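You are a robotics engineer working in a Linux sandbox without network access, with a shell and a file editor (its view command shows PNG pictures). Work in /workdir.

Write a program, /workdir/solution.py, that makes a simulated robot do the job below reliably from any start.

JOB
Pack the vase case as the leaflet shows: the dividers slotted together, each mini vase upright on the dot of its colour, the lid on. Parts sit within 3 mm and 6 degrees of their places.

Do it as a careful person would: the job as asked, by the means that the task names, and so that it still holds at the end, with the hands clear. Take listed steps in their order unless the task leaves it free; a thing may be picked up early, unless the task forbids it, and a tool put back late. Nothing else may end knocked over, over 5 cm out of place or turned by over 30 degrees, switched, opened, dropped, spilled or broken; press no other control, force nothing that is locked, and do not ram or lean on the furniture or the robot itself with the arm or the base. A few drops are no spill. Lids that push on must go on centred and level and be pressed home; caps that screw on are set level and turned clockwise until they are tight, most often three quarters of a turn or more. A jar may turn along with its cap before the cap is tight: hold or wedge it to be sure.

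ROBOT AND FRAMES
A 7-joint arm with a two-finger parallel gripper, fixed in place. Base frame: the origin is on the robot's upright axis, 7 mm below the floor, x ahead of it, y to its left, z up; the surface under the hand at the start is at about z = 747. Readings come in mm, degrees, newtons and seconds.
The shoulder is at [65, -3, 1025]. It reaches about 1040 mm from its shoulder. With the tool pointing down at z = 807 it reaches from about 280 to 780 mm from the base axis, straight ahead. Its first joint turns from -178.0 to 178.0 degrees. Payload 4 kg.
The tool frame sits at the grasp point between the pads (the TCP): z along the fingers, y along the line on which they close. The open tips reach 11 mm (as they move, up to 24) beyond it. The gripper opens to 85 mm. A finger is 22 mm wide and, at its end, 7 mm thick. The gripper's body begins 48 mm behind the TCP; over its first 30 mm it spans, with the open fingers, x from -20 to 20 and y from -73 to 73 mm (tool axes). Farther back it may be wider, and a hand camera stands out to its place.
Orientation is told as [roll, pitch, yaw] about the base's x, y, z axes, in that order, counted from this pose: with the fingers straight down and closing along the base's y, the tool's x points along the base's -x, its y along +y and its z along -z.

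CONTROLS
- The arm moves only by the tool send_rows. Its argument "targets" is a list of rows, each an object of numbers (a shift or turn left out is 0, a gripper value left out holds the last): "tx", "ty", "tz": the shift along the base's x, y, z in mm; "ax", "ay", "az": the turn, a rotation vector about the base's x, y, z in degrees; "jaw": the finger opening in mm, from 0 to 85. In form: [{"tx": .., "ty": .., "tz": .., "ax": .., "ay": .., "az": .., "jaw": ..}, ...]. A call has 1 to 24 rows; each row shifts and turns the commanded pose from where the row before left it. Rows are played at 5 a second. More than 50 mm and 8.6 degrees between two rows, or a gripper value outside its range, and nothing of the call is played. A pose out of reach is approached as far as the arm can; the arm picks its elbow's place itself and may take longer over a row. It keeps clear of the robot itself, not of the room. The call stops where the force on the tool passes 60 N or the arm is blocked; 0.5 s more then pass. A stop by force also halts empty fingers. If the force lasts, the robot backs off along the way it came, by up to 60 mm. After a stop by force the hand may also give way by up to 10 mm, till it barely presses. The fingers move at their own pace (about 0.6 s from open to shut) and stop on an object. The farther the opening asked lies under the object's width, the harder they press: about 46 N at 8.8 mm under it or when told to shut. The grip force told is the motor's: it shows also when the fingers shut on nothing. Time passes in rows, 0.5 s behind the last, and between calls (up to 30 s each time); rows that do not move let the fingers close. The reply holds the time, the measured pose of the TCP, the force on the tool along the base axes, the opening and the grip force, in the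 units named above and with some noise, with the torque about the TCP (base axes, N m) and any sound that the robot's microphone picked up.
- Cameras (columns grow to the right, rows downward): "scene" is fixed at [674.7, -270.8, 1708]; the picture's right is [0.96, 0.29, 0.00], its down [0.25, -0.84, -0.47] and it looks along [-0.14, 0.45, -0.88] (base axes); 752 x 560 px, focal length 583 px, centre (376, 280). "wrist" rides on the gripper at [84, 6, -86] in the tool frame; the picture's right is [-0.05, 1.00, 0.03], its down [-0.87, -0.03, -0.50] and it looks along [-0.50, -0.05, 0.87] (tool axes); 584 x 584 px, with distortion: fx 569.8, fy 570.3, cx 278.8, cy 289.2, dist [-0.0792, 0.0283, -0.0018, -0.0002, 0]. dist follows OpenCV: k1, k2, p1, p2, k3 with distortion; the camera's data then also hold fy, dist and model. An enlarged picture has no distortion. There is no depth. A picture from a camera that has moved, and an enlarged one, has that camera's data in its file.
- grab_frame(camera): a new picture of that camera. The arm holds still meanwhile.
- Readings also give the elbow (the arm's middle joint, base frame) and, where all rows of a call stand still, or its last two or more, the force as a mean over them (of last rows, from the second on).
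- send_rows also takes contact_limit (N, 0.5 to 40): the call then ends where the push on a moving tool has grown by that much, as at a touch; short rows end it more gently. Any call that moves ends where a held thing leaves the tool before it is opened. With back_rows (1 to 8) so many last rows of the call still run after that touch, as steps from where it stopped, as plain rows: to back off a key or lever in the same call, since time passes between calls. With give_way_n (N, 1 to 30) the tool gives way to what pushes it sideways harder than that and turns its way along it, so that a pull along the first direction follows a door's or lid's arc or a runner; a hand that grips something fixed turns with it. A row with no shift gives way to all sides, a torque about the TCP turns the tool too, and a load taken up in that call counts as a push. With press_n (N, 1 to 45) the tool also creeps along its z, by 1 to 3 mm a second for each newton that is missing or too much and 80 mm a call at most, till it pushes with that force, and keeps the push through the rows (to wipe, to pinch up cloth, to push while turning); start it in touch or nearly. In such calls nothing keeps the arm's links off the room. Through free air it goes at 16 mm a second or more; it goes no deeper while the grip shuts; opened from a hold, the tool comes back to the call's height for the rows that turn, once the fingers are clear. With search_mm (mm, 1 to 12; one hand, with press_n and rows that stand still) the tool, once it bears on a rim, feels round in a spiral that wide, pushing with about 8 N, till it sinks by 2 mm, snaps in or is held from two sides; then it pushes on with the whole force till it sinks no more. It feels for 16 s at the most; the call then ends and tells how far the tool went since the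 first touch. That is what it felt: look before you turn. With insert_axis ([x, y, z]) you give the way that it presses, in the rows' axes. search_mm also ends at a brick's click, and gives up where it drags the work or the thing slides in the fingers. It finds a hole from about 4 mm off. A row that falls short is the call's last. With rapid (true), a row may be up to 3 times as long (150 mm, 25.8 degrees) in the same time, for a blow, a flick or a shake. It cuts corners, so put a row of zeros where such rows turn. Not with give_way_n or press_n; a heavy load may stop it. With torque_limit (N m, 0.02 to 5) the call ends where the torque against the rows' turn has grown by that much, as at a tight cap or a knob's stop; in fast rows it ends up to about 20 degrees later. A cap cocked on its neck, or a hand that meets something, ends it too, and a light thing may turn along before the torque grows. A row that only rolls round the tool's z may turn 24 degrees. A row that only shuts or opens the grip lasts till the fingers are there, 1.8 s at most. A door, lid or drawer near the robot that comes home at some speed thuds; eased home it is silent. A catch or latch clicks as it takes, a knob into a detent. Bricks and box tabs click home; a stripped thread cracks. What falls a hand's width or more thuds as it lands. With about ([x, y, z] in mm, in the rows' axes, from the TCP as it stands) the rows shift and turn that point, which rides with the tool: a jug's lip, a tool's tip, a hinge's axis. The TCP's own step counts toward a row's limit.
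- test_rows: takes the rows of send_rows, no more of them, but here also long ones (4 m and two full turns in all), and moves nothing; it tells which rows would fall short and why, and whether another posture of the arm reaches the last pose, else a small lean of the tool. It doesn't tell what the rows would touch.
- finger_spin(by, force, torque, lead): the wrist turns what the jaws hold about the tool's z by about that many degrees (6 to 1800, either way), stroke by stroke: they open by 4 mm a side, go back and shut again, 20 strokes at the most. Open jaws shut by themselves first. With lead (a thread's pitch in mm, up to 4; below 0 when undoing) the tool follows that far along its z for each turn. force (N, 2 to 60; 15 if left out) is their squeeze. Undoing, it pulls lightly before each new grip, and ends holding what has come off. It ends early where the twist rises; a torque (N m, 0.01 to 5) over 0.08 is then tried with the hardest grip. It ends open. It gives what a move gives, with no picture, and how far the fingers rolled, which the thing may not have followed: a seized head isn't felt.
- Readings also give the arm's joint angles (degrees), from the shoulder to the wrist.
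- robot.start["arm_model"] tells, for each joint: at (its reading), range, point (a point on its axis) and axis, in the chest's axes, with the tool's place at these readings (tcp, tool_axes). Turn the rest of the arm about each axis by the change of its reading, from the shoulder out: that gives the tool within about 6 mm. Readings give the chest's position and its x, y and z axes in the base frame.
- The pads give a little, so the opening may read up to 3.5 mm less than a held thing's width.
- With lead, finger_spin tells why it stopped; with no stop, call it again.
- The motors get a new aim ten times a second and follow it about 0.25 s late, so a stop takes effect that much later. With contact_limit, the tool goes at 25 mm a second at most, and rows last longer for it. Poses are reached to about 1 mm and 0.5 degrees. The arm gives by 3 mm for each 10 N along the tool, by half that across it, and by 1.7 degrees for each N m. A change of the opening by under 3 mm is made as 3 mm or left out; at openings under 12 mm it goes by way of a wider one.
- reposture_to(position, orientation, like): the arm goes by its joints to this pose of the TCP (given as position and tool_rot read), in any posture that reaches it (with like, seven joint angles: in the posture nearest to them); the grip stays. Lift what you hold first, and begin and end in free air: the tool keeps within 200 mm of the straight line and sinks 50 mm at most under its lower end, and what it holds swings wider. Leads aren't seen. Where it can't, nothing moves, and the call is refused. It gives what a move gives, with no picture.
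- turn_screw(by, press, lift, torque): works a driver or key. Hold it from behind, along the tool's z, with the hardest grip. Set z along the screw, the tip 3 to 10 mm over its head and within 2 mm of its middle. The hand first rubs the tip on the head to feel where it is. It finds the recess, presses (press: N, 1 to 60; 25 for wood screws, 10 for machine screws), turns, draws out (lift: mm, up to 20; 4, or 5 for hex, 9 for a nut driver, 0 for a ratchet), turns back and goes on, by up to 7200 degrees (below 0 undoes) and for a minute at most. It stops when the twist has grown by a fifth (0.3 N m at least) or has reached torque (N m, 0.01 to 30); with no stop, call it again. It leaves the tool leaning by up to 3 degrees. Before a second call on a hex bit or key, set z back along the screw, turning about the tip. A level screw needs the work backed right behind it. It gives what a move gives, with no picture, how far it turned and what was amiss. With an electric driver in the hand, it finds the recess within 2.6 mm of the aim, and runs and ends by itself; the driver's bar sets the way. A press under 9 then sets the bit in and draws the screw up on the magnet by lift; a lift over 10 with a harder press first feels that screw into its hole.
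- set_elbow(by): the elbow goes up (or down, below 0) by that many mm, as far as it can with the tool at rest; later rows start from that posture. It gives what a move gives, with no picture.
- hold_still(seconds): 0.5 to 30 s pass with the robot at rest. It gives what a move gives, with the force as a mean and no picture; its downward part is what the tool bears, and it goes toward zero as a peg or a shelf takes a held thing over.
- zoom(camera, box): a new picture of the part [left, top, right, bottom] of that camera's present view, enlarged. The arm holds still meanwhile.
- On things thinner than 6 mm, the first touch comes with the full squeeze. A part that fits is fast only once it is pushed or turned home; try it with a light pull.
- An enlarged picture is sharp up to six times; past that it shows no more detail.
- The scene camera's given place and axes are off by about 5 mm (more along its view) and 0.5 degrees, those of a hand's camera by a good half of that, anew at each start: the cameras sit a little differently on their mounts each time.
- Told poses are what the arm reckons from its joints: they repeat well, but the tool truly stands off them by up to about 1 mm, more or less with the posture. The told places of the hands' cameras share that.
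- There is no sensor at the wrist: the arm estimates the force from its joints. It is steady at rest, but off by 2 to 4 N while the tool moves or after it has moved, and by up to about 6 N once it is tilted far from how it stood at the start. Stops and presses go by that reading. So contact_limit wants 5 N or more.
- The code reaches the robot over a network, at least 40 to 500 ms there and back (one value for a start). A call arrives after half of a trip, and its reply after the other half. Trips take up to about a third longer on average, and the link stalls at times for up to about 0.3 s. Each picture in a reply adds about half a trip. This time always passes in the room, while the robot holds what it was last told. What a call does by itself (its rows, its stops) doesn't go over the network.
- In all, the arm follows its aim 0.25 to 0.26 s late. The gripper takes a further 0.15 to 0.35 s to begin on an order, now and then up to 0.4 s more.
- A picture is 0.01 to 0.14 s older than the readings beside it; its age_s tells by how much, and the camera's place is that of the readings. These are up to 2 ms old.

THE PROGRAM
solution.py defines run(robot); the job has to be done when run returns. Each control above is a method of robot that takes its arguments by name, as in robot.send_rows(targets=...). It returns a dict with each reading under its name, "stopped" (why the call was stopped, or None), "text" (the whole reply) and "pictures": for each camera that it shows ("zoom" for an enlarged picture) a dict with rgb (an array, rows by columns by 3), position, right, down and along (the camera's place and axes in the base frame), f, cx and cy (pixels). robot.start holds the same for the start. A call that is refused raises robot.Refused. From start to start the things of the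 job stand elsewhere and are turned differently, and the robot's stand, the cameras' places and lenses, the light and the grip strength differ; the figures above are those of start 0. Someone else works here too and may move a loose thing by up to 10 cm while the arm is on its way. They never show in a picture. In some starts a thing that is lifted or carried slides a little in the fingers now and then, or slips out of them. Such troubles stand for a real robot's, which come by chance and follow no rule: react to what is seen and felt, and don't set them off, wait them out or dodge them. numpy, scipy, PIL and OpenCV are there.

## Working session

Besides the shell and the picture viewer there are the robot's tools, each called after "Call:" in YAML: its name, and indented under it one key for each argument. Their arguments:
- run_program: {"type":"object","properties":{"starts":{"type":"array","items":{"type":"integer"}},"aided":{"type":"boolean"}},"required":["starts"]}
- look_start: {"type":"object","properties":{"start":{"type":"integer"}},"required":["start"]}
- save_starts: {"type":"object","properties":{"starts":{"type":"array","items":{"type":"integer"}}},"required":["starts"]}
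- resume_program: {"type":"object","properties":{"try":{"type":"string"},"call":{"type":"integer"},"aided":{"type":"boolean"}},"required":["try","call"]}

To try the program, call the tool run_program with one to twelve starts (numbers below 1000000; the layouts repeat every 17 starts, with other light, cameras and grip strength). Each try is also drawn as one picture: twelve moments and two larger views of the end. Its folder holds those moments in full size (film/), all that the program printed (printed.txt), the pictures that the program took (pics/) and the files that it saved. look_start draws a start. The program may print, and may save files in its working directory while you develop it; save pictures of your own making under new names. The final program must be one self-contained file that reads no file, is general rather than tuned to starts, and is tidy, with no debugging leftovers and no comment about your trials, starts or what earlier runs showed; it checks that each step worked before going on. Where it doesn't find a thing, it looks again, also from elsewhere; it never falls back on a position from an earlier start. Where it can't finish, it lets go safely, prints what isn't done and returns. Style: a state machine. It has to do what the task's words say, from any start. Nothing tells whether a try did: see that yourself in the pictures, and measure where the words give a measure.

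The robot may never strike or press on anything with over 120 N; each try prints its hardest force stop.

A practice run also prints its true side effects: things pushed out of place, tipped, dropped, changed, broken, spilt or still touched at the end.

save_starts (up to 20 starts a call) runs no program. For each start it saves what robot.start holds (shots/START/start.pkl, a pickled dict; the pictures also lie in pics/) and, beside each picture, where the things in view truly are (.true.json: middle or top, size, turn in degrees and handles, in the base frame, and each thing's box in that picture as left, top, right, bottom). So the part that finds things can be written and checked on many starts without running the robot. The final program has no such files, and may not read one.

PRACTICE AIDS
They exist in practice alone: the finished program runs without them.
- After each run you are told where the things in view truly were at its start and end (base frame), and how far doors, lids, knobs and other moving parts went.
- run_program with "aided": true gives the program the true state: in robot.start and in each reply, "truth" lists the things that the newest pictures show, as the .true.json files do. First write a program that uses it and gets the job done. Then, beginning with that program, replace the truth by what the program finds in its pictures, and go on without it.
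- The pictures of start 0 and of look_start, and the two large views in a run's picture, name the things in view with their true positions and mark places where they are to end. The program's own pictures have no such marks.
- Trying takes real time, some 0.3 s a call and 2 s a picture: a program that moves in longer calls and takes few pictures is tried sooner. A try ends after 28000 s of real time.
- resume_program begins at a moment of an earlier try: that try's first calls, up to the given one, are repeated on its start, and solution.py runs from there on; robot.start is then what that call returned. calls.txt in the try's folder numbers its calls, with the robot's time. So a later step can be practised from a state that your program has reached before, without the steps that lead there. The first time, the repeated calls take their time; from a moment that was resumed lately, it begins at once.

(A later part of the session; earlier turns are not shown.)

View /workdir/v/m0.jpg

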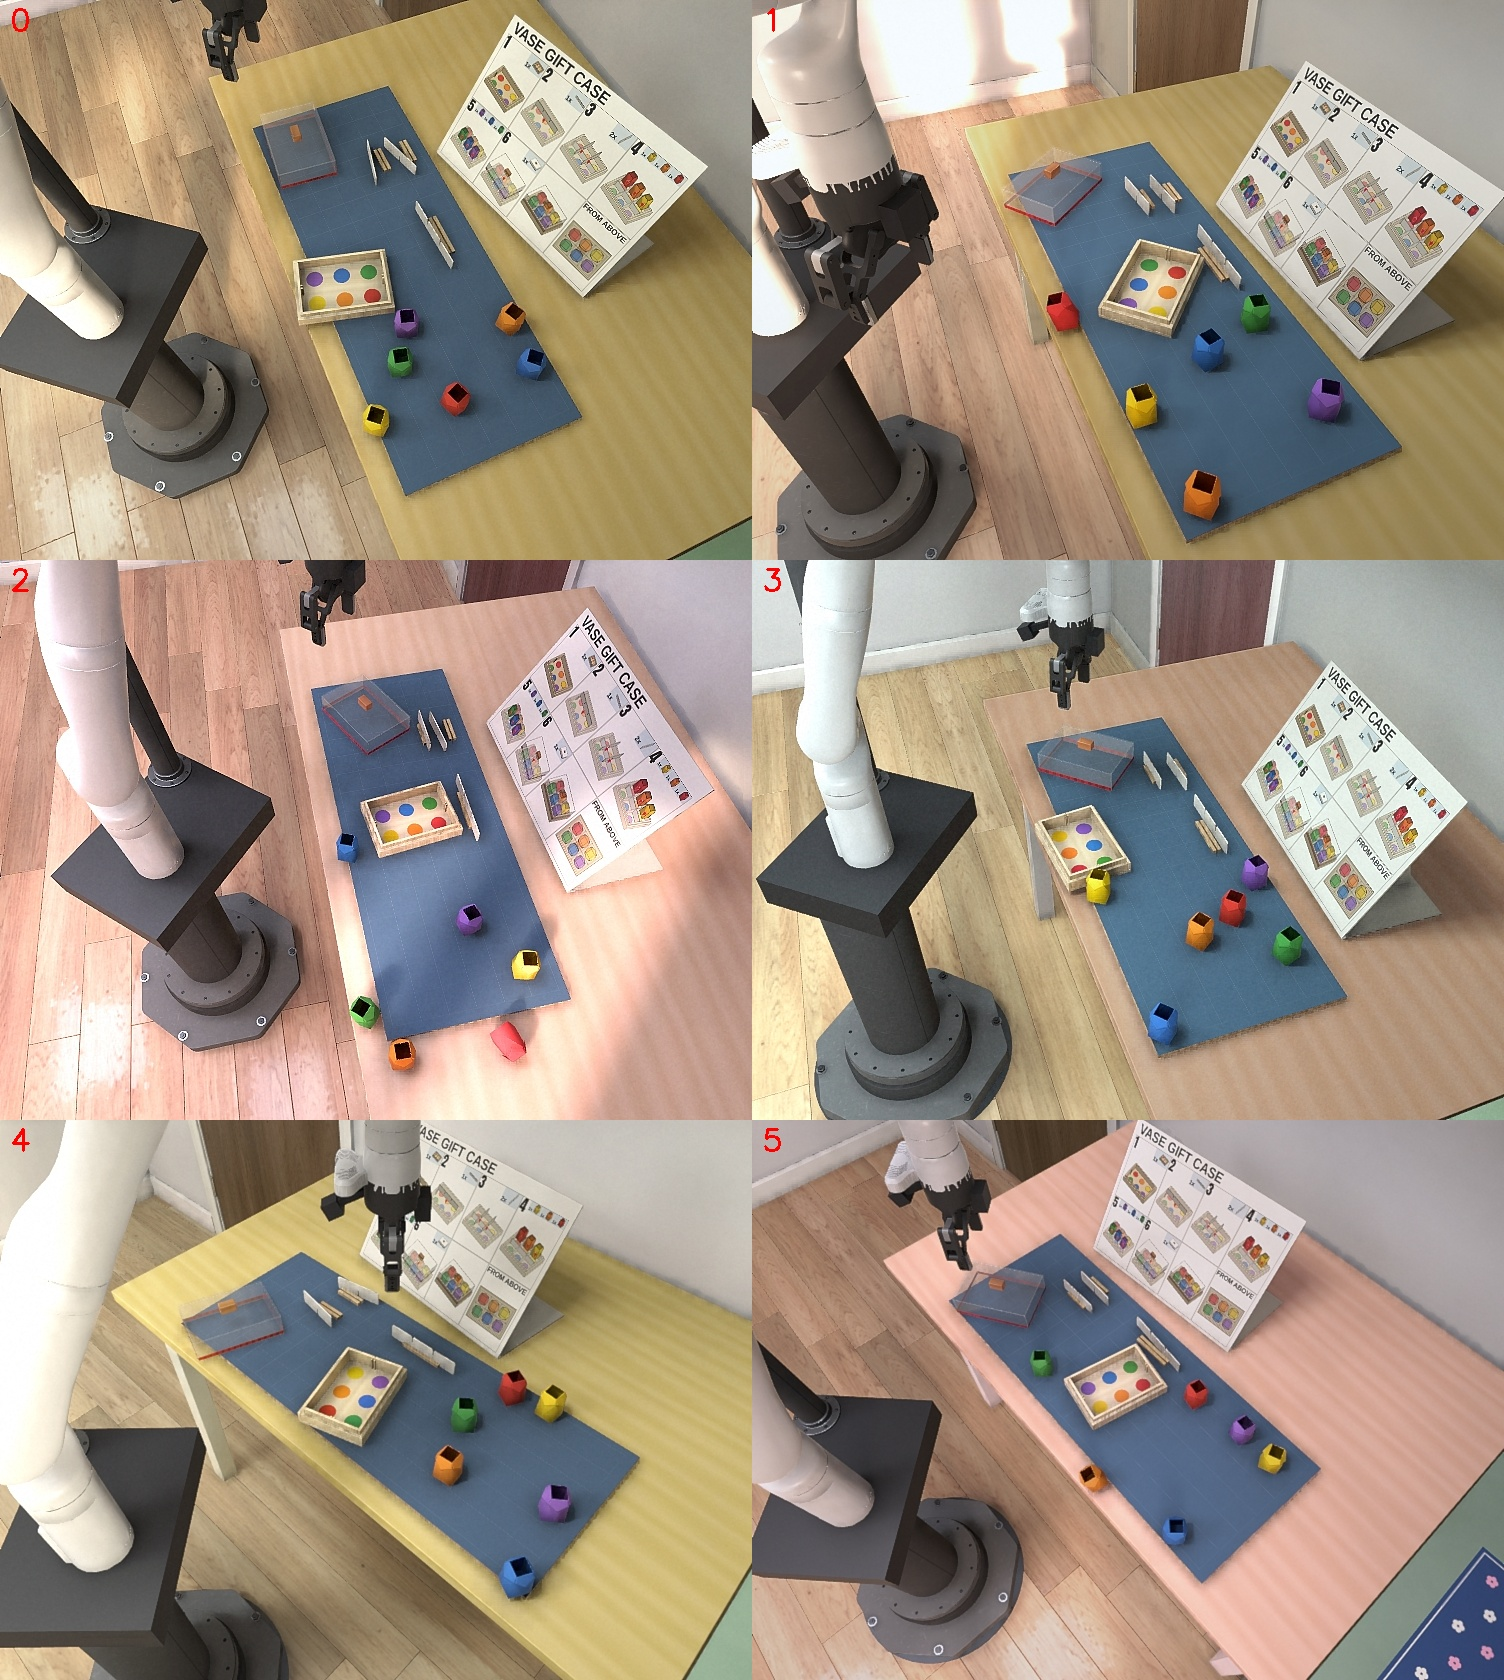

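View /workdir/v/m1.jpg

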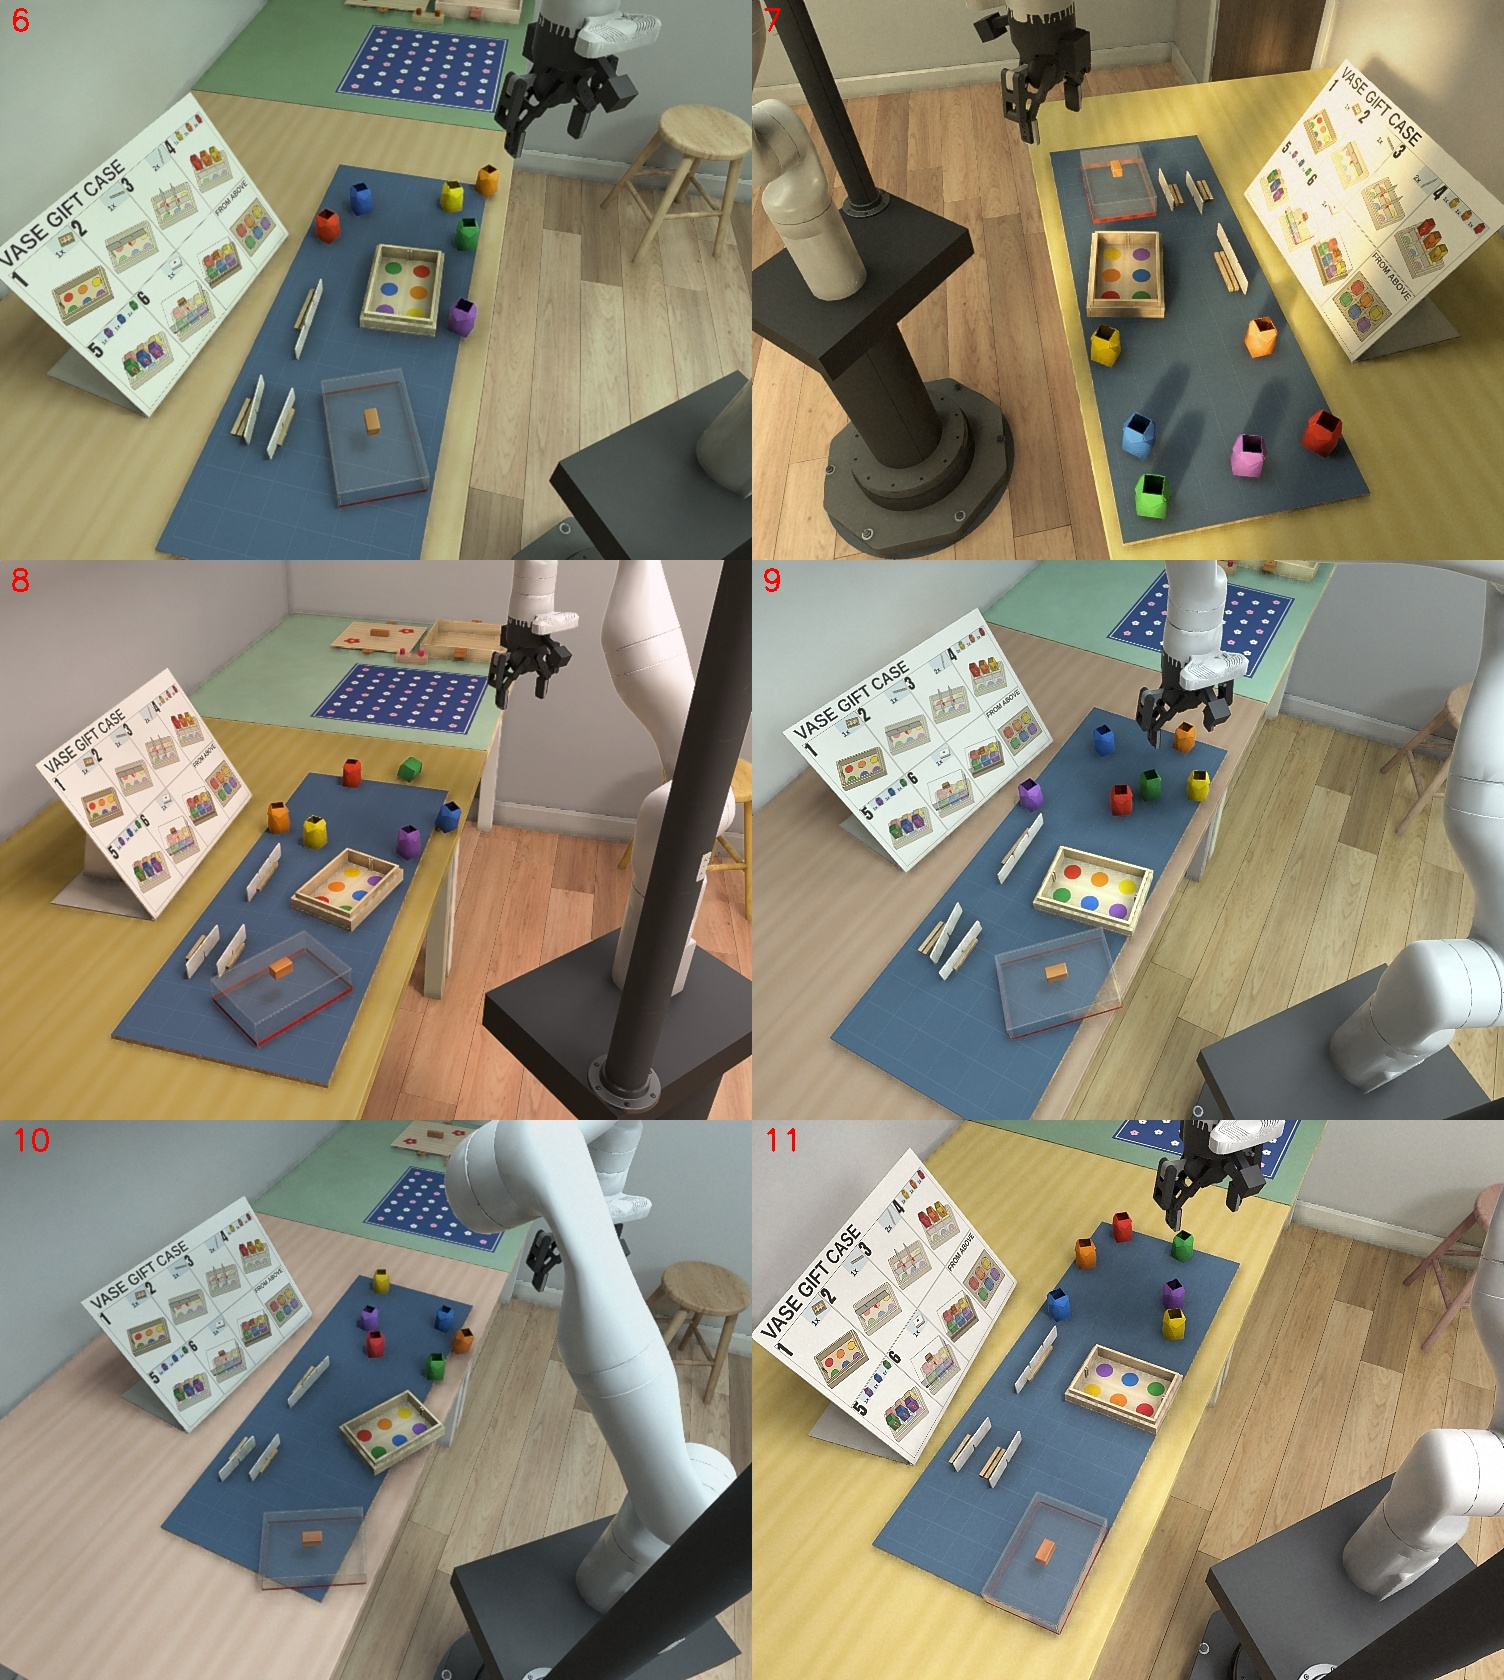

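View /workdir/v/m2.jpg

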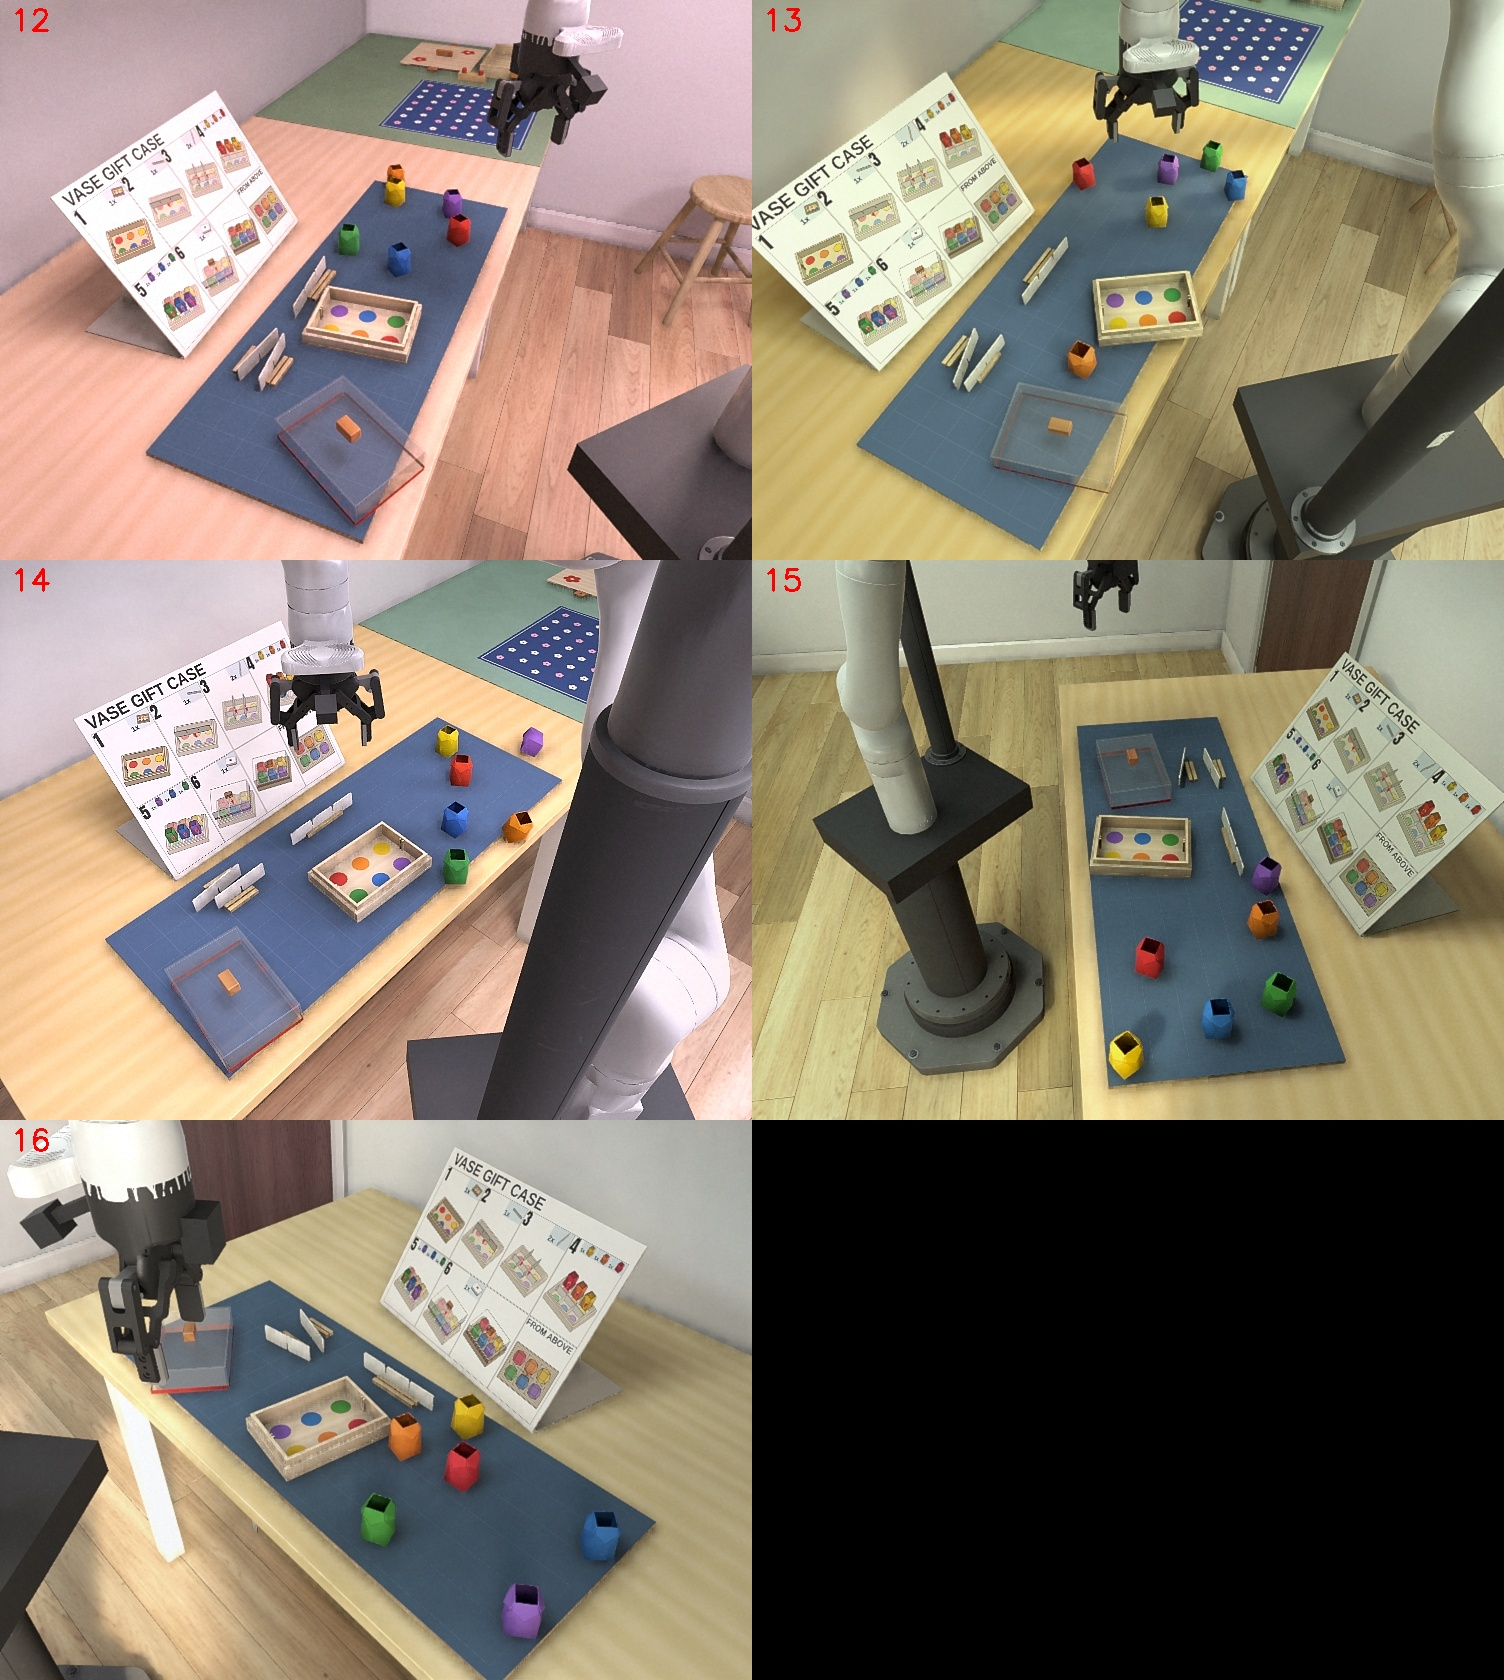

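```bash
cd /workdir; python3 -c "
import json,pickle
for i in range(17):
    d=pickle.load(open(f'shots/{i}/start.pkl','rb'))
    print('==',i,d['position'],d['tool_rot'],d['joint angles'],d['chest position'],d['pictures']['scene']['position'],d['pictures']['wrist']['position'],d['pictures']['wrist']['along'],d['pictures']['wrist']['f'])
    T={}
    for t in json.load(open(f'shots/{i}/pics/000_scene.true.json'))['things']:
        print('  ',t['name'][:13],t['centre'],t['size'],t['yaw'],t['tilt'],t['foot_top_z'],{k:v for k,v in t.items() if k not in ('name','centre','size','yaw','tilt','foot_top_z','box')} or '')
" | sed 's/\.0\b//g'
```

```text
== 0 [255, 382.8, 1054.7] [0, 0, 0] [61.2, 16.9, -2.2, 84.8, 0.6, 78.3, 116.5] [-0.2, -0.1, 1024.9] [ 674.7 -270.8 1708. ] [ 171.2  388.9 1140.1] [ 0.4954 -0.0529 -0.867 ] 569.8
   vase case [475, 169, 772] [171, 121, 33] -155 0 [756, 789] 
   long divider [606, 319, 770] [148, 2, 29] 131 0 [756, 785] 
   short divider [444, 452, 770] [99, 2, 29] 117 0 [756, 785] 
   short divider [495, 483, 770] [99, 2, 29] 146 0 [756, 785] 
   red mini vase [715, 19, 783] [44, 44, 54] -30 0 [756, 810] 
   orange mini v [775, 183, 783] [44, 44, 54] -117 0 [756, 810] 
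   yellow mini v [601, -50, 783] [44, 44, 54] 179 0 [756, 810] 
   green mini va [612, 54, 783] [44, 44, 54] -64 0 [756, 810] 
   blue mini vas [822, 112, 783] [44, 44, 54] 175 0 [756, 810] 
   purple mini v [604, 125, 783] [44, 44, 54] -69 0 [756, 810] 
   clear case li [287, 450, 787] [166, 117, 62] 124 0 [756, 818] 
   blue project  [545, 268, 756] [805, 316, 16] -51 0 [747, 764] 
== 1 [451.8, -86.2, 1039.5] [0, 0, 0] [14.6, 14.6, 35.1, 93.1, -8.7, 75, -158.1] [-0.1, 0.1, 1024.8] [ 837.8 -405.2 1476.8] [ 368.4  -90.2 1121.2] [ 0.4169  0.0607 -0.9069] 525.9
   vase case [607, 268, 766] [172, 122, 33] -90 0 [750, 783] 
   long divider [686, 377, 764] [150, 2, 29] 135 0 [750, 779] 
   short divider [493, 485, 764] [100, 2, 29] 139 0 [750, 779] 
   short divider [536, 509, 764] [100, 2, 29] 138 0 [750, 779] 
   red mini vase [497, 154, 772] [45, 45, 54] -160 19 [739, 805] 
   orange mini v [789, -54, 777] [45, 45, 54] -89 0 [750, 804] 
   yellow mini v [676, 36, 777] [45, 45, 54] 132 0 [750, 804] 
   green mini va [780, 259, 777] [45, 45, 54] 33 0 [750, 804] 
   blue mini vas [732, 163, 777] [45, 45, 54] -34 0 [750, 804] 
   purple mini v [906, 138, 777] [45, 45, 54] 97 0 [750, 804] 
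   clear case li [333, 448, 781] [168, 118, 63] -98 0 [750, 813] 
== 2 [218, 405, 1051.5] [0, 0, 0] [66.3, 17.7, -3.1, 84.2, 1, 78.1, 110.6] [-0.1, 0.1, 1024.8] [ 676.7 -257.3 1684.5] [ 142.9  399.  1135.4] [ 0.4461 -0.0526 -0.8934] 548.9
   vase case [436, 296, 770] [165, 117, 32] -132 0 [754, 785] 
   long divider [519, 372, 768] [144, 2, 28] 132 0 [754, 782] 
   short divider [359, 503, 768] [95, 2, 28] 132 0 [754, 782] 
   short divider [385, 515, 768] [95, 2, 28] 137 0 [754, 782] 
   red mini vase [760, 5, 766] [43, 43, 52] 67 92 [737, 794] 
   orange mini v [625, -93, 772] [43, 43, 52] -51 0 [745, 798] 
   yellow mini v [736, 128, 780] [43, 43, 52] -62 0 [754, 806] 
   green mini va [543, -66, 775] [43, 43, 52] -4 11 [744, 807] 
   blue mini vas [369, 175, 780] [43, 43, 52] -72 0 [754, 806] 
   purple mini v [622, 156, 780] [43, 43, 52] -34 0 [754, 806] 
   clear case li [231, 479, 784] [161, 113, 60] -23 0 [754, 814] 
   blue project  [450, 310, 753] [780, 306, 16] -48 0 [745, 761] 
== 3 [372, 271.3, 995.4] [0, 0, 0.2] [32.3, 17.6, -11.3, 95.5, 3.7, 67.2, 135.7] [-0, -0.1, 1024.7] [ 852.8 -796.5 1729. ] [ 296.3  265.2 1077.9] [ 0.4836  0.0684 -0.8726] 527
   vase case [435, 126, 764] [169, 120, 32] 135 0 [748, 781] 
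   long divider [640, 266, 763] [147, 2, 28] 130 0 [748, 777] 
   short divider [486, 382, 763] [98, 2, 28] 129 0 [748, 777] 
   short divider [534, 395, 763] [98, 2, 28] 131 0 [748, 777] 
   red mini vase [733, 63, 775] [44, 44, 53] 172 0 [748, 802] 
   orange mini v [695, -4, 775] [44, 44, 53] -107 0 [748, 802] 
   yellow mini v [504, 33, 775] [44, 44, 53] 5 0 [748, 802] 
   green mini va [835, 15, 775] [44, 44, 53] -124 0 [748, 802] 
   blue mini vas [691, -190, 775] [44, 44, 53] -99 0 [748, 802] 
   purple mini v [750, 156, 775] [44, 44, 53] -41 0 [748, 802] 
   clear case li [347, 369, 779] [165, 116, 62] -4 0 [748, 810] 
   blue project  [569, 180, 748] [798, 314, 16] -51 0 [740, 756] 
== 4 [495.3, 313.5, 1002.5] [0, 0, 0] [29, 33.7, -12.2, 68.8, 6.8, 78.2, 139.4] [-0, 0.1, 1024.8] [ 477.1 -431.7 1565.4] [ 415.6  316.6 1088. ] [ 0.398   0.0079 -0.9174] 512.1
   vase case [430, 271, 764] [174, 123, 33] 63 0 [747, 781] 
   long divider [556, 378, 762] [151, 2, 29] 136 0 [747, 777] 
   short divider [354, 496, 762] [100, 2, 29] 126 0 [747, 777] 
   short divider [434, 550, 762] [100, 2, 29] 145 0 [747, 777] 
   red mini vase [706, 269, 775] [45, 45, 55] -72 0 [747, 802] 
   orange mini v [581, 111, 775] [45, 45, 55] -39 0 [747, 802] 
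   yellow mini v [764, 233, 775] [45, 45, 55] -136 0 [747, 802] 
   green mini va [616, 210, 775] [45, 45, 55] 85 0 [747, 802] 
   blue mini vas [660, -73, 775] [45, 45, 55] 16 0 [747, 802] 
   purple mini v [733, 40, 775] [45, 45, 55] -97 0 [747, 802] 
   clear case li [188, 459, 779] [170, 119, 63] -154 0 [747, 811] 
   blue project  [488, 307, 747] [821, 322, 17] -44 0 [738, 755] 
   vase case lea [640, 593, 871] [420, 193, 265] -51 0 [738, 1004] 
== 5 [278.6, 379.6, 1010.9] [0.1, 0, 0] [59.5, 19.4, -0.5, 89.3, 0.1, 71.2, 120] [-0, 0.1, 1024.7] [ 586.9 -260.6 1673.4] [ 201.5  382.7 1094.4] [ 0.4462  0.0492 -0.8936] 581.3
   vase case [528, 266, 757] [171, 121, 33] -146 0 [741, 773] 
   long divider [609, 371, 755] [148, 2, 29] 128 0 [741, 769] 
   short divider [429, 487, 755] [98, 2, 29] 134 0 [741, 769] 
   short divider [464, 512, 755] [98, 2, 29] 132 0 [741, 769] 
   red mini vase [689, 248, 767] [44, 44, 54] 34 0 [741, 794] 
   orange mini v [500, 65, 763] [44, 44, 54] -61 17 [730, 795] 
   yellow mini v [829, 120, 767] [44, 44, 54] -114 0 [741, 794] 
   green mini va [375, 302, 767] [44, 44, 54] 96 0 [741, 794] 
   blue mini vas [651, -24, 767] [44, 44, 54] 94 0 [741, 794] 
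   purple mini v [776, 176, 767] [44, 44, 54] -145 0 [741, 794] 
   clear case li [259, 478, 772] [166, 116, 62] -12 0 [741, 803] 
   blue project  [532, 293, 740] [805, 316, 16] -46 0 [732, 748] 
== 6 [402.7, 152.6, 1101] [0, 0, 0] [-18.3, 14.9, -55, 85.7, 12.2, 85.8, 143.3] [0, 0.1, 1024.7] [ -54.2  605.4 1499.8] [ 322.9  150.8 1183. ] [ 0.3924  0.0255 -0.9195] 552.2
   vase case [521, 270, 770] [172, 121, 33] 145 0 [754, 786] 
   long divider [529, 438, 768] [149, 2, 29] 143 0 [754, 783] 
   short divider [371, 542, 768] [99, 2, 29] 140 0 [754, 783] 
   short divider [408, 569, 768] [99, 2, 29] 149 0 [754, 783] 
   red mini vase [709, 331, 781] [44, 44, 54] -152 0 [754, 808] 
   orange mini v [694, -9, 781] [44, 44, 54] 14 0 [754, 808] 
   yellow mini v [682, 80, 781] [44, 44, 54] -100 0 [754, 808] 
   green mini va [577, 111, 781] [44, 44, 54] 155 0 [754, 808] 
   blue mini vas [753, 243, 781] [44, 44, 54] -91 0 [754, 808] 
   purple mini v [416, 221, 781] [44, 44, 54] 125 0 [754, 808] 
   clear case li [297, 438, 785] [167, 117, 63] -15 0 [754, 816] 
   blue project  [494, 358, 753] [810, 318, 16] -40 0 [745, 761] 
== 7 [423.5, 177.4, 1081.6] [0, 0.1, 0] [2.2, 15.5, -31.5, 84.3, 8, 82.6, 146.1] [0.2, -0, 1024.7] [ 862.4 -354.6 1512.8] [ 347.7  181.6 1166.8] [ 0.4845  0.041  -0.8739] 511.6
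   vase case [485, 255, 764] [175, 124, 34] 120 0 [747, 781] 
   long divider [623, 379, 762] [153, 2, 30] 133 0 [747, 777] 
   short divider [436, 485, 762] [101, 2, 30] 134 0 [747, 777] 
   short divider [487, 505, 762] [101, 2, 30] 134 0 [747, 777] 
   red mini vase [870, 127, 775] [45, 45, 55] 86 0 [747, 803] 
   orange mini v [736, 235, 775] [45, 45, 55] -45 0 [747, 803] 
   yellow mini v [542, 101, 775] [45, 45, 55] -174 0 [747, 803] 
   green mini va [717, -65, 775] [45, 45, 55] 113 0 [747, 803] 
   blue mini vas [661, -2, 775] [45, 45, 55] 2 0 [747, 803] 
   purple mini v [798, 46, 775] [45, 45, 55] 115 0 [747, 803] 
   clear case li [347, 447, 779] [171, 120, 64] -48 0 [747, 811] 
   blue project  [553, 288, 747] [828, 325, 17] -48 0 [738, 755] 
== 8 [522.5, -137.6, 993] [0, 0, 0] [9.8, 29.7, 42.9, 83.7, -20.5, 74.6, -145.3] [-0.1, 0.1, 1024.7] [-442.9  786.1 1526.7] [ 444.3 -142.2 1077.6] [ 0.3938 -0.0697 -0.9166] 546.7
   vase case [464, 265, 766] [166, 118, 32] -64 0 [750, 782] 
   long divider [582, 364, 764] [144, 2, 28] 132 0 [750, 778] 
   short divider [421, 495, 764] [96, 2, 28] 132 0 [750, 778] 
   short divider [442, 532, 764] [96, 2, 28] 130 0 [750, 778] 
   red mini vase [793, 62, 776] [43, 43, 52] -48 0 [750, 802] 
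   orange mini v [713, 272, 776] [43, 43, 52] 161 0 [750, 802] 
   yellow mini v [630, 239, 776] [43, 43, 52] 114 0 [750, 802] 
   green mini va [765, -69, 762] [43, 43, 52] -149 92 [733, 791] 
   blue mini vas [549, -8, 771] [43, 43, 52] 4 17 [740, 802] 
   purple mini v [511, 111, 776] [43, 43, 52] 94 0 [750, 802] 
   clear case li [306, 467, 780] [162, 113, 61] -81 0 [750, 810] 
== 9 [537.6, 79, 1012.8] [0, 0, 0] [-21.4, 35.4, -55, 78.5, 28.8, 80.6, 147] [0.1, 0.1, 1024.8] [-8.0000e-01  4.0330e+02  1.5833e+03] [ 453.3   79.6 1097.5] [ 0.4916 -0.018  -0.8707] 525.4
   vase case [470, 264, 776] [177, 125, 34] -131 0 [759, 793] 
   long divider [605, 354, 774] [154, 2, 30] 132 0 [759, 789] 
   short divider [449, 503, 774] [102, 2, 30] 130 0 [759, 789] 
   short divider [489, 517, 774] [102, 2, 30] 142 0 [759, 789] 
   red mini vase [628, 145, 787] [46, 46, 56] -21 0 [759, 814] 
   orange mini v [734, -47, 787] [46, 46, 56] 121 0 [759, 814] 
   yellow mini v [601, -9, 787] [46, 46, 56] 150 0 [759, 814] 
   green mini va [641, 77, 787] [46, 46, 56] -7 0 [759, 814] 
   blue mini vas [795, 113, 787] [46, 46, 56] 100 0 [759, 814] 
   purple mini v [712, 301, 787] [46, 46, 56] 20 0 [759, 814] 
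   clear case li [333, 376, 791] [172, 121, 64] -97 0 [759, 823] 
   blue project  [540, 295, 758] [833, 327, 17] -50 0 [750, 767] 
== 10 [446.6, -70, 1045.3] [-0.1, 0, -0.1] [-139.9, -40.3, -83.7, 91.2, -40, 93, -124.6] [-0, -0, 1024.8] [-119.7  446.3 1551.2] [ 362.7  -65.8 1130.1] [ 0.4412 -0.0137 -0.8973] 593.6
   vase case [446, 221, 764] [167, 118, 32] -74 0 [748, 780] 
   long divider [621, 342, 762] [145, 2, 28] 132 0 [748, 776] 
   short divider [460, 465, 762] [97, 2, 28] 137 0 [748, 776] 
   short divider [473, 513, 762] [97, 2, 28] 131 0 [748, 776] 
   red mini vase [673, 180, 774] [43, 43, 53] -14 0 [748, 801] 
   orange mini v [626, -10, 770] [43, 43, 53] -87 13 [738, 803] 
   yellow mini v [886, 93, 774] [43, 43, 53] -19 0 [748, 801] 
   green mini va [568, 80, 774] [43, 43, 53] -19 0 [748, 801] 
   blue mini vas [705, 1, 774] [43, 43, 53] 129 0 [748, 801] 
   purple mini v [760, 165, 774] [43, 43, 53] -137 0 [748, 801] 
   clear case li [255, 423, 778] [163, 114, 61] 75 0 [748, 809] 
== 11 [510, 60.1, 1065.2] [0, 0, 0] [-28.7, 32, -63.6, 77.1, 28.4, 87.6, 147.8] [-0, 0.1, 1024.8] [ -49.3  466.3 1615.8] [ 425.    55.4 1149.3] [ 0.4105 -0.0242 -0.9115] 540.8
   vase case [487, 191, 768] [165, 117, 31] 39 0 [752, 784] 
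   long divider [609, 300, 766] [143, 2, 28] 129 0 [752, 780] 
   short divider [446, 417, 766] [95, 2, 28] 131 0 [752, 780] 
   short divider [495, 454, 766] [95, 2, 28] 127 0 [752, 780] 
   red mini vase [838, 19, 778] [43, 43, 52] -12 0 [752, 804] 
   orange mini v [801, 118, 778] [43, 43, 52] -17 0 [752, 804] 
   yellow mini v [565, 53, 778] [43, 43, 52] -19 0 [752, 804] 
   green mini va [735, -62, 778] [43, 43, 52] -156 0 [752, 804] 
   blue mini vas [700, 218, 778] [43, 43, 52] -84 0 [752, 804] 
   purple mini v [627, 19, 778] [43, 43, 52] 93 0 [752, 804] 
   clear case li [266, 422, 782] [161, 113, 60] 131 0 [752, 812] 
   blue project  [537, 241, 752] [778, 306, 16] -51 0 [744, 760] 
== 12 [434.1, 151.8, 1058.6] [0, 0, 0] [-19.9, 23.4, -61.3, 87.5, 20.6, 81.3, 137.5] [0, -0.1, 1024.9] [-143.6  677.1 1402.2] [ 359.3  151.  1141.1] [ 0.4112 -0.0614 -0.9094] 570.1
   vase case [489, 387, 763] [171, 121, 33] 49 0 [747, 779] 
   long divider [615, 433, 761] [148, 2, 29] 138 0 [747, 776] 
   short divider [470, 549, 761] [98, 2, 29] 140 0 [747, 776] 
   short divider [494, 563, 761] [98, 2, 29] 126 0 [747, 776] 
   red mini vase [640, 108, 774] [44, 44, 54] -79 0 [747, 801] 
   orange mini v [880, 124, 774] [44, 44, 54] 79 0 [747, 801] 
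   yellow mini v [825, 155, 774] [44, 44, 54] 31 0 [747, 801] 
   green mini va [702, 320, 774] [44, 44, 54] 57 0 [747, 801] 
   blue mini vas [605, 261, 774] [44, 44, 54] 4 0 [747, 801] 
   purple mini v [732, 67, 774] [44, 44, 54] -109 0 [747, 801] 
   clear case li [279, 506, 778] [166, 116, 62] 16 0 [747, 809] 
   blue project  [549, 345, 746] [805, 316, 16] -48 0 [738, 755] 
== 13 [448.4, 307.3, 1050.4] [0, 0.1, -0.1] [36.5, 26, -2.8, 71.9, 1.2, 82.1, 140.7] [0.1, -0.1, 1024.6] [-218.4  485.4 1584.5] [ 370.5  312.7 1134.9] [ 0.3876  0.0385 -0.921 ] 561.8
   vase case [329, 328, 774] [173, 122, 33] 84 0 [758, 791] 
   long divider [446, 484, 772] [150, 2, 29] 141 0 [758, 787] 
   short divider [280, 604, 772] [100, 2, 29] 140 0 [758, 787] 
   short divider [294, 633, 772] [100, 2, 29] 158 0 [758, 787] 
   red mini vase [670, 376, 785] [45, 45, 55] 111 0 [758, 812] 
   orange mini v [246, 454, 785] [45, 45, 55] 139 0 [758, 812] 
   yellow mini v [532, 257, 785] [45, 45, 55] -7 0 [758, 812] 
   green mini va [664, 104, 785] [45, 45, 55] -40 0 [758, 812] 
   blue mini vas [569, 84, 785] [45, 45, 55] 87 0 [758, 812] 
   purple mini v [644, 204, 785] [45, 45, 55] -117 0 [758, 812] 
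   clear case li [128, 504, 789] [169, 118, 63] 65 0 [758, 821] 
   blue project  [404, 419, 757] [817, 321, 17] -40 0 [749, 765] 
== 14 [458.1, 292.8, 1042] [0.1, -0.1, 0.1] [29.5, 26.5, -10.9, 73.3, 4.9, 80.5, 140] [-0.1, -0.1, 1024.8] [-208.3  281.  1530.9] [ 383.1  290.  1125.4] [ 0.3576 -0.0305 -0.9334] 588.1
   vase case [459, 243, 770] [173, 122, 33] -51 0 [754, 787] 
   long divider [590, 320, 769] [150, 2, 29] 132 0 [754, 783] 
   short divider [443, 459, 769] [100, 2, 29] 133 0 [754, 783] 
   short divider [442, 497, 769] [100, 2, 29] 138 0 [754, 783] 
   red mini vase [685, 47, 781] [45, 45, 54] -12 0 [754, 808] 
   orange mini v [525, -26, 777] [45, 45, 54] -76 17 [743, 811] 
   yellow mini v [781, 58, 781] [45, 45, 54] -47 0 [754, 808] 
   green mini va [440, 101, 781] [45, 45, 54] 173 0 [754, 808] 
   blue mini vas [551, 83, 781] [45, 45, 54] 40 0 [754, 808] 
   purple mini v [782, -123, 766] [45, 45, 54] -104 92 [736, 796] 
   clear case li [237, 453, 785] [169, 118, 63] -146 0 [754, 817] 
   blue project  [517, 256, 753] [816, 320, 17] -48 0 [745, 762] 
   vase case lea [694, 488, 878] [420, 193, 265] -46 0 [745, 1011] 
== 15 [231.2, 394.6, 1064.8] [0, 0, 0.1] [65.1, 16.7, -1.8, 83.2, 0.5, 80.1, 113.2] [0, -0.1, 1024.7] [ 943.3 -392.8 1563.1] [ 154.5  390.1 1146.1] [ 0.3938  0.042  -0.9183] 552
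   vase case [467, 211, 769] [177, 125, 34] -143 0 [752, 786] 
   long divider [586, 325, 767] [154, 2, 30] 136 0 [752, 782] 
   short divider [387, 440, 767] [102, 2, 30] 120 0 [752, 782] 
   short divider [435, 476, 767] [102, 2, 30] 142 0 [752, 782] 
   red mini vase [632, 28, 780] [46, 46, 56] 18 0 [752, 808] 
   orange mini v [727, 201, 780] [46, 46, 56] -33 0 [752, 808] 
   yellow mini v [703, -112, 780] [46, 46, 56] -101 0 [752, 808] 
   green mini va [814, 99, 780] [46, 46, 56] -83 0 [752, 808] 
   blue mini vas [768, 10, 780] [46, 46, 56] -136 0 [752, 808] 
   purple mini v [681, 284, 780] [46, 46, 56] 177 0 [752, 808] 
   clear case li [320, 358, 785] [173, 121, 65] 142 0 [752, 817] 
   blue project  [517, 253, 752] [836, 328, 17] -44 0 [743, 760] 
== 16 [430.9, -9.3, 1108] [-0.1, -0.1, 0] [119.7, -35.6, 78.9, 88.2, 35.3, 97.9, 142.4] [-0, 0, 1024.7] [ 669.3 -464.1 1442.8] [ 349.2   -8.8 1192.7] [ 0.4201  0.0258 -0.9071] 571.9
   vase case [486, 265, 773] [175, 124, 33] -139 0 [756, 790] 
   long divider [586, 383, 771] [152, 2, 29] 141 0 [756, 786] 
   short divider [392, 457, 771] [101, 2, 29] 150 0 [756, 786] 
   short divider [425, 498, 771] [101, 2, 29] 124 0 [756, 786] 
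   red mini vase [695, 199, 784] [45, 45, 55] 55 0 [756, 812] 
   orange mini v [612, 246, 784] [45, 45, 55] 128 0 [756, 812] 
   yellow mini v [698, 301, 784] [45, 45, 55] -144 0 [756, 812] 
   green mini va [595, 92, 784] [45, 45, 55] 75 0 [756, 812] 
   blue mini vas [865, 105, 784] [45, 45, 55] -85 0 [756, 812] 
   purple mini v [769, -13, 784] [45, 45, 55] 0 0 [756, 812] 
   clear case li [247, 409, 788] [171, 120, 64] -76 0 [756, 820] 
```

```bash
cd /workdir; mkdir -p dev; cat > solution.py <<'EOF'
import numpy as np, pickle
from scipy.spatial.transform import Rotation as Rot
R0=np.diag([-1.,1,-1])
def run(robot):
    st=robot.start
    T={}
    for t in st['truth'] if isinstance(st['truth'],list) else st['truth']['things']:
        T.setdefault(t['name'],[]).append(t)
    print(st['truth'])
    r=robot.zoom(camera='scene',box=[430,10,715,300])
    print(r.keys(), r['text'], {k:(v if k!='rgb' else v.shape) for k,v in r['pictures']['zoom'].items()})
    robot.zoom(camera='scene',box=[470,40,600,170])
    robot.zoom(camera='scene',box=[560,110,690,240])
    robot.zoom(camera='scene',box=[440,90,570,220])
    robot.zoom(camera='scene',box=[510,170,640,300])
    robot.zoom(camera='scene',box=[280,225,405,350])
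    robot.zoom(camera='scene',box=[350,120,470,280])
    r=robot.send_rows(targets=[dict(tx=20,ty=-40,tz=-10)]*5)
    print(r.keys(), r['text'], r['pictures'].keys())
    r=robot.test_rows(targets=[dict(tx=600,ty=-40,tz=-200)])
    print(r)
    r=robot.hold_still(seconds=0.5)
    print(r)
    r=robot.grab_frame(camera='wrist')
    print(r.keys(), r['text'])
    r=robot.zoom(camera='wrist',box=[100,100,400,400])
    print(r.keys(), r['text'], {k:(v if k!='rgb' else v.shape) for k,v in r['pictures']['zoom'].items()})
EOF
```

```text
(no output)
```

Call:
run_program:
  starts: [0]
  aided: true

```text
start 0: the program ran to its end; ended at 6 s after 12 calls; force stops 0; side effects: none; picture: runs/002_start0/film.png
truly, at the start (base frame, mm): vase case middle [475.0, 169.0, 772.0], turned -155.0 degrees; long divider middle [606.0, 319.0, 770.0], turned 131.0 degrees; short divider middle [444.0, 452.0, 770.0], turned 117.0 degrees; short divider middle [495.0, 483.0, 770.0], turned 146.0 degrees; red mini vase middle [715.0, 19.0, 783.0], turned -30.0 degrees; orange mini vase middle [775.0, 183.0, 783.0], turned -117.0 degrees; yellow mini vase middle [601.0, -50.0, 783.0], turned 179.0 degrees; green mini vase middle [612.0, 54.0, 783.0], turned -64.0 degrees; blue mini vase middle [822.0, 112.0, 783.0], turned 175.0 degrees; purple mini vase middle [604.0, 125.0, 783.0], turned -69.0 degrees; clear case lid middle [287.0, 450.0, 787.0], turned 124.0 degrees; blue project board middle [545.0, 268.0, 756.0], turned -51.0 degrees
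truly, at the end (base frame, mm): vase case middle [475.0, 169.0, 772.0], turned -155.0 degrees; long divider middle [606.0, 319.0, 770.0], turned 131.0 degrees; short divider middle [444.0, 452.0, 770.0], turned 117.0 degrees; short divider middle [495.0, 483.0, 770.0], turned 146.0 degrees; red mini vase middle [715.0, 19.0, 783.0], turned -30.0 degrees; orange mini vase middle [775.0, 183.0, 783.0], turned -117.0 degrees; yellow mini vase middle [601.0, -50.0, 783.0], turned 179.0 degrees; green mini vase middle [612.0, 54.0, 783.0], turned -64.0 degrees; blue mini vase middle [822.0, 112.0, 783.0], turned 175.0 degrees; purple mini vase middle [604.0, 125.0, 783.0], turned -69.0 degrees; clear case lid middle [287.0, 450.0, 787.0], turned 124.0 degrees; blue project board middle [545.0, 268.0, 756.0], turned -51.0 degrees
ue': [-0.16, 0.4, -0.07], 'gripper_width': 85.2, 'finger_force': 0.0, 'joint angles': [36.4, 8.1, 5.5, 105.8, -0.8, 66.1, 149.3], 'elbow': [111.0, 31.0, 1441.0], 'chest position': [-0.2, -0.1, 1024.9], 'chest axes': [[1.0, 0.0, 0.0], [0.0, 1.0, 0.0], [0.0, 0.0, 1.0]], 'truth': [{'name': 'vase case', 'centre': [475.0, 169.0, 772.0], 'size': [171.0, 121.0, 33.0], 'yaw': -155.0, 'tilt': 0, 'foot_top_z': [756.0, 789.0]}, {'name': 'long divider', 'centre': [606.0, 319.0, 770.0], 'size': [148.0, 2.0, 29.0], 'yaw': 131.0, 'tilt': 0, 'foot_top_z': [756.0, 785.0]}, {'name': 'short divider', 'centre': [444.0, 452.0, 770.0], 'size': [99.0, 2.0, 29.0], 'yaw': 117.0, 'tilt': 0, 'foot_top_z': [756.0, 785.0]}, {'name': 'short divider', 'centre': [495.0, 483.0, 770.0], 'size': [99.0, 2.0, 29.0], 'yaw': 146.0, 'tilt': 0, 'foot_top_z': [756.0, 785.0]}, {'name': 'red mini vase', 'centre': [715.0, 19.0, 783.0], 'size': [44.0, 44.0, 54.0], 'yaw': -30.0, 'tilt': 0, 'foot_top_z':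 [756.0, 810.0]}, {'name': 'orange mini vase', 'centre': [775.0, 183.0, 783.0], 'size': [44.0, 44.0, 54.0], 'yaw': -117.0, 'tilt': 0, 'foot_top_z': [756.0, 810.0]}, {'name': 'yellow mini vase', 'centre': [601.0, -50.0, 783.0], 'size': [44.0, 44.0, 54.0], 'yaw': 179.0, 'tilt': 0, 'foot_top_z': [756.0, 810.0]}, {'name': 'green mini vase', 'centre': [612.0, 54.0, 783.0], 'size': [44.0, 44.0, 54.0], 'yaw': -64.0, 'tilt': 0, 'foot_top_z': [756.0, 810.0]}, {'name': 'blue mini vase', 'centre': [822.0, 112.0, 783.0], 'size': [44.0, 44.0, 54.0], 'yaw': 175.0, 'tilt': 0, 'foot_top_z': [756.0, 810.0]}, {'name': 'purple mini vase', 'centre': [604.0, 125.0, 783.0], 'size': [44.0, 44.0, 54.0], 'yaw': -69.0, 'tilt': 0, 'foot_top_z': [756.0, 810.0]}, {'name': 'clear case lid', 'centre': [287.0, 450.0, 787.0], 'size': [166.0, 117.0, 62.0], 'yaw': 124.0, 'tilt': 0, 'foot_top_z': [756.0, 818.0]}, {'name': 'blue project board', 'centre': [545.0, 268.0, 756.0], 'size': [805.0, 316.0, 16.0], 'yaw': -51.0, 'tilt': 0, 'foot_top_z': [747.0, 764.0]}], 'pictures': {}}
dict_keys(['stopped', 'text', 'taken', 'truth', 'pictures']) taken
dict_keys(['stopped', 'text', '1.92 times; it has an f, cx and cy of its own', 'truth', 'pictures']) 1.92 times; it has an f, cx and cy of its own {'position': array([ 271.7,  189.6, 1090. ]), 'right': array([ 0.0493,  0.9982, -0.0325]), 'down': array([ 0.8673, -0.0266,  0.4972]), 'along': array([ 0.4954, -0.0527, -0.8671]), 'f': 1095.1, 'cx': 348.5, 'cy': 368.4, 'age_s': 0.032, 'rgb': (584, 584, 3)}
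```

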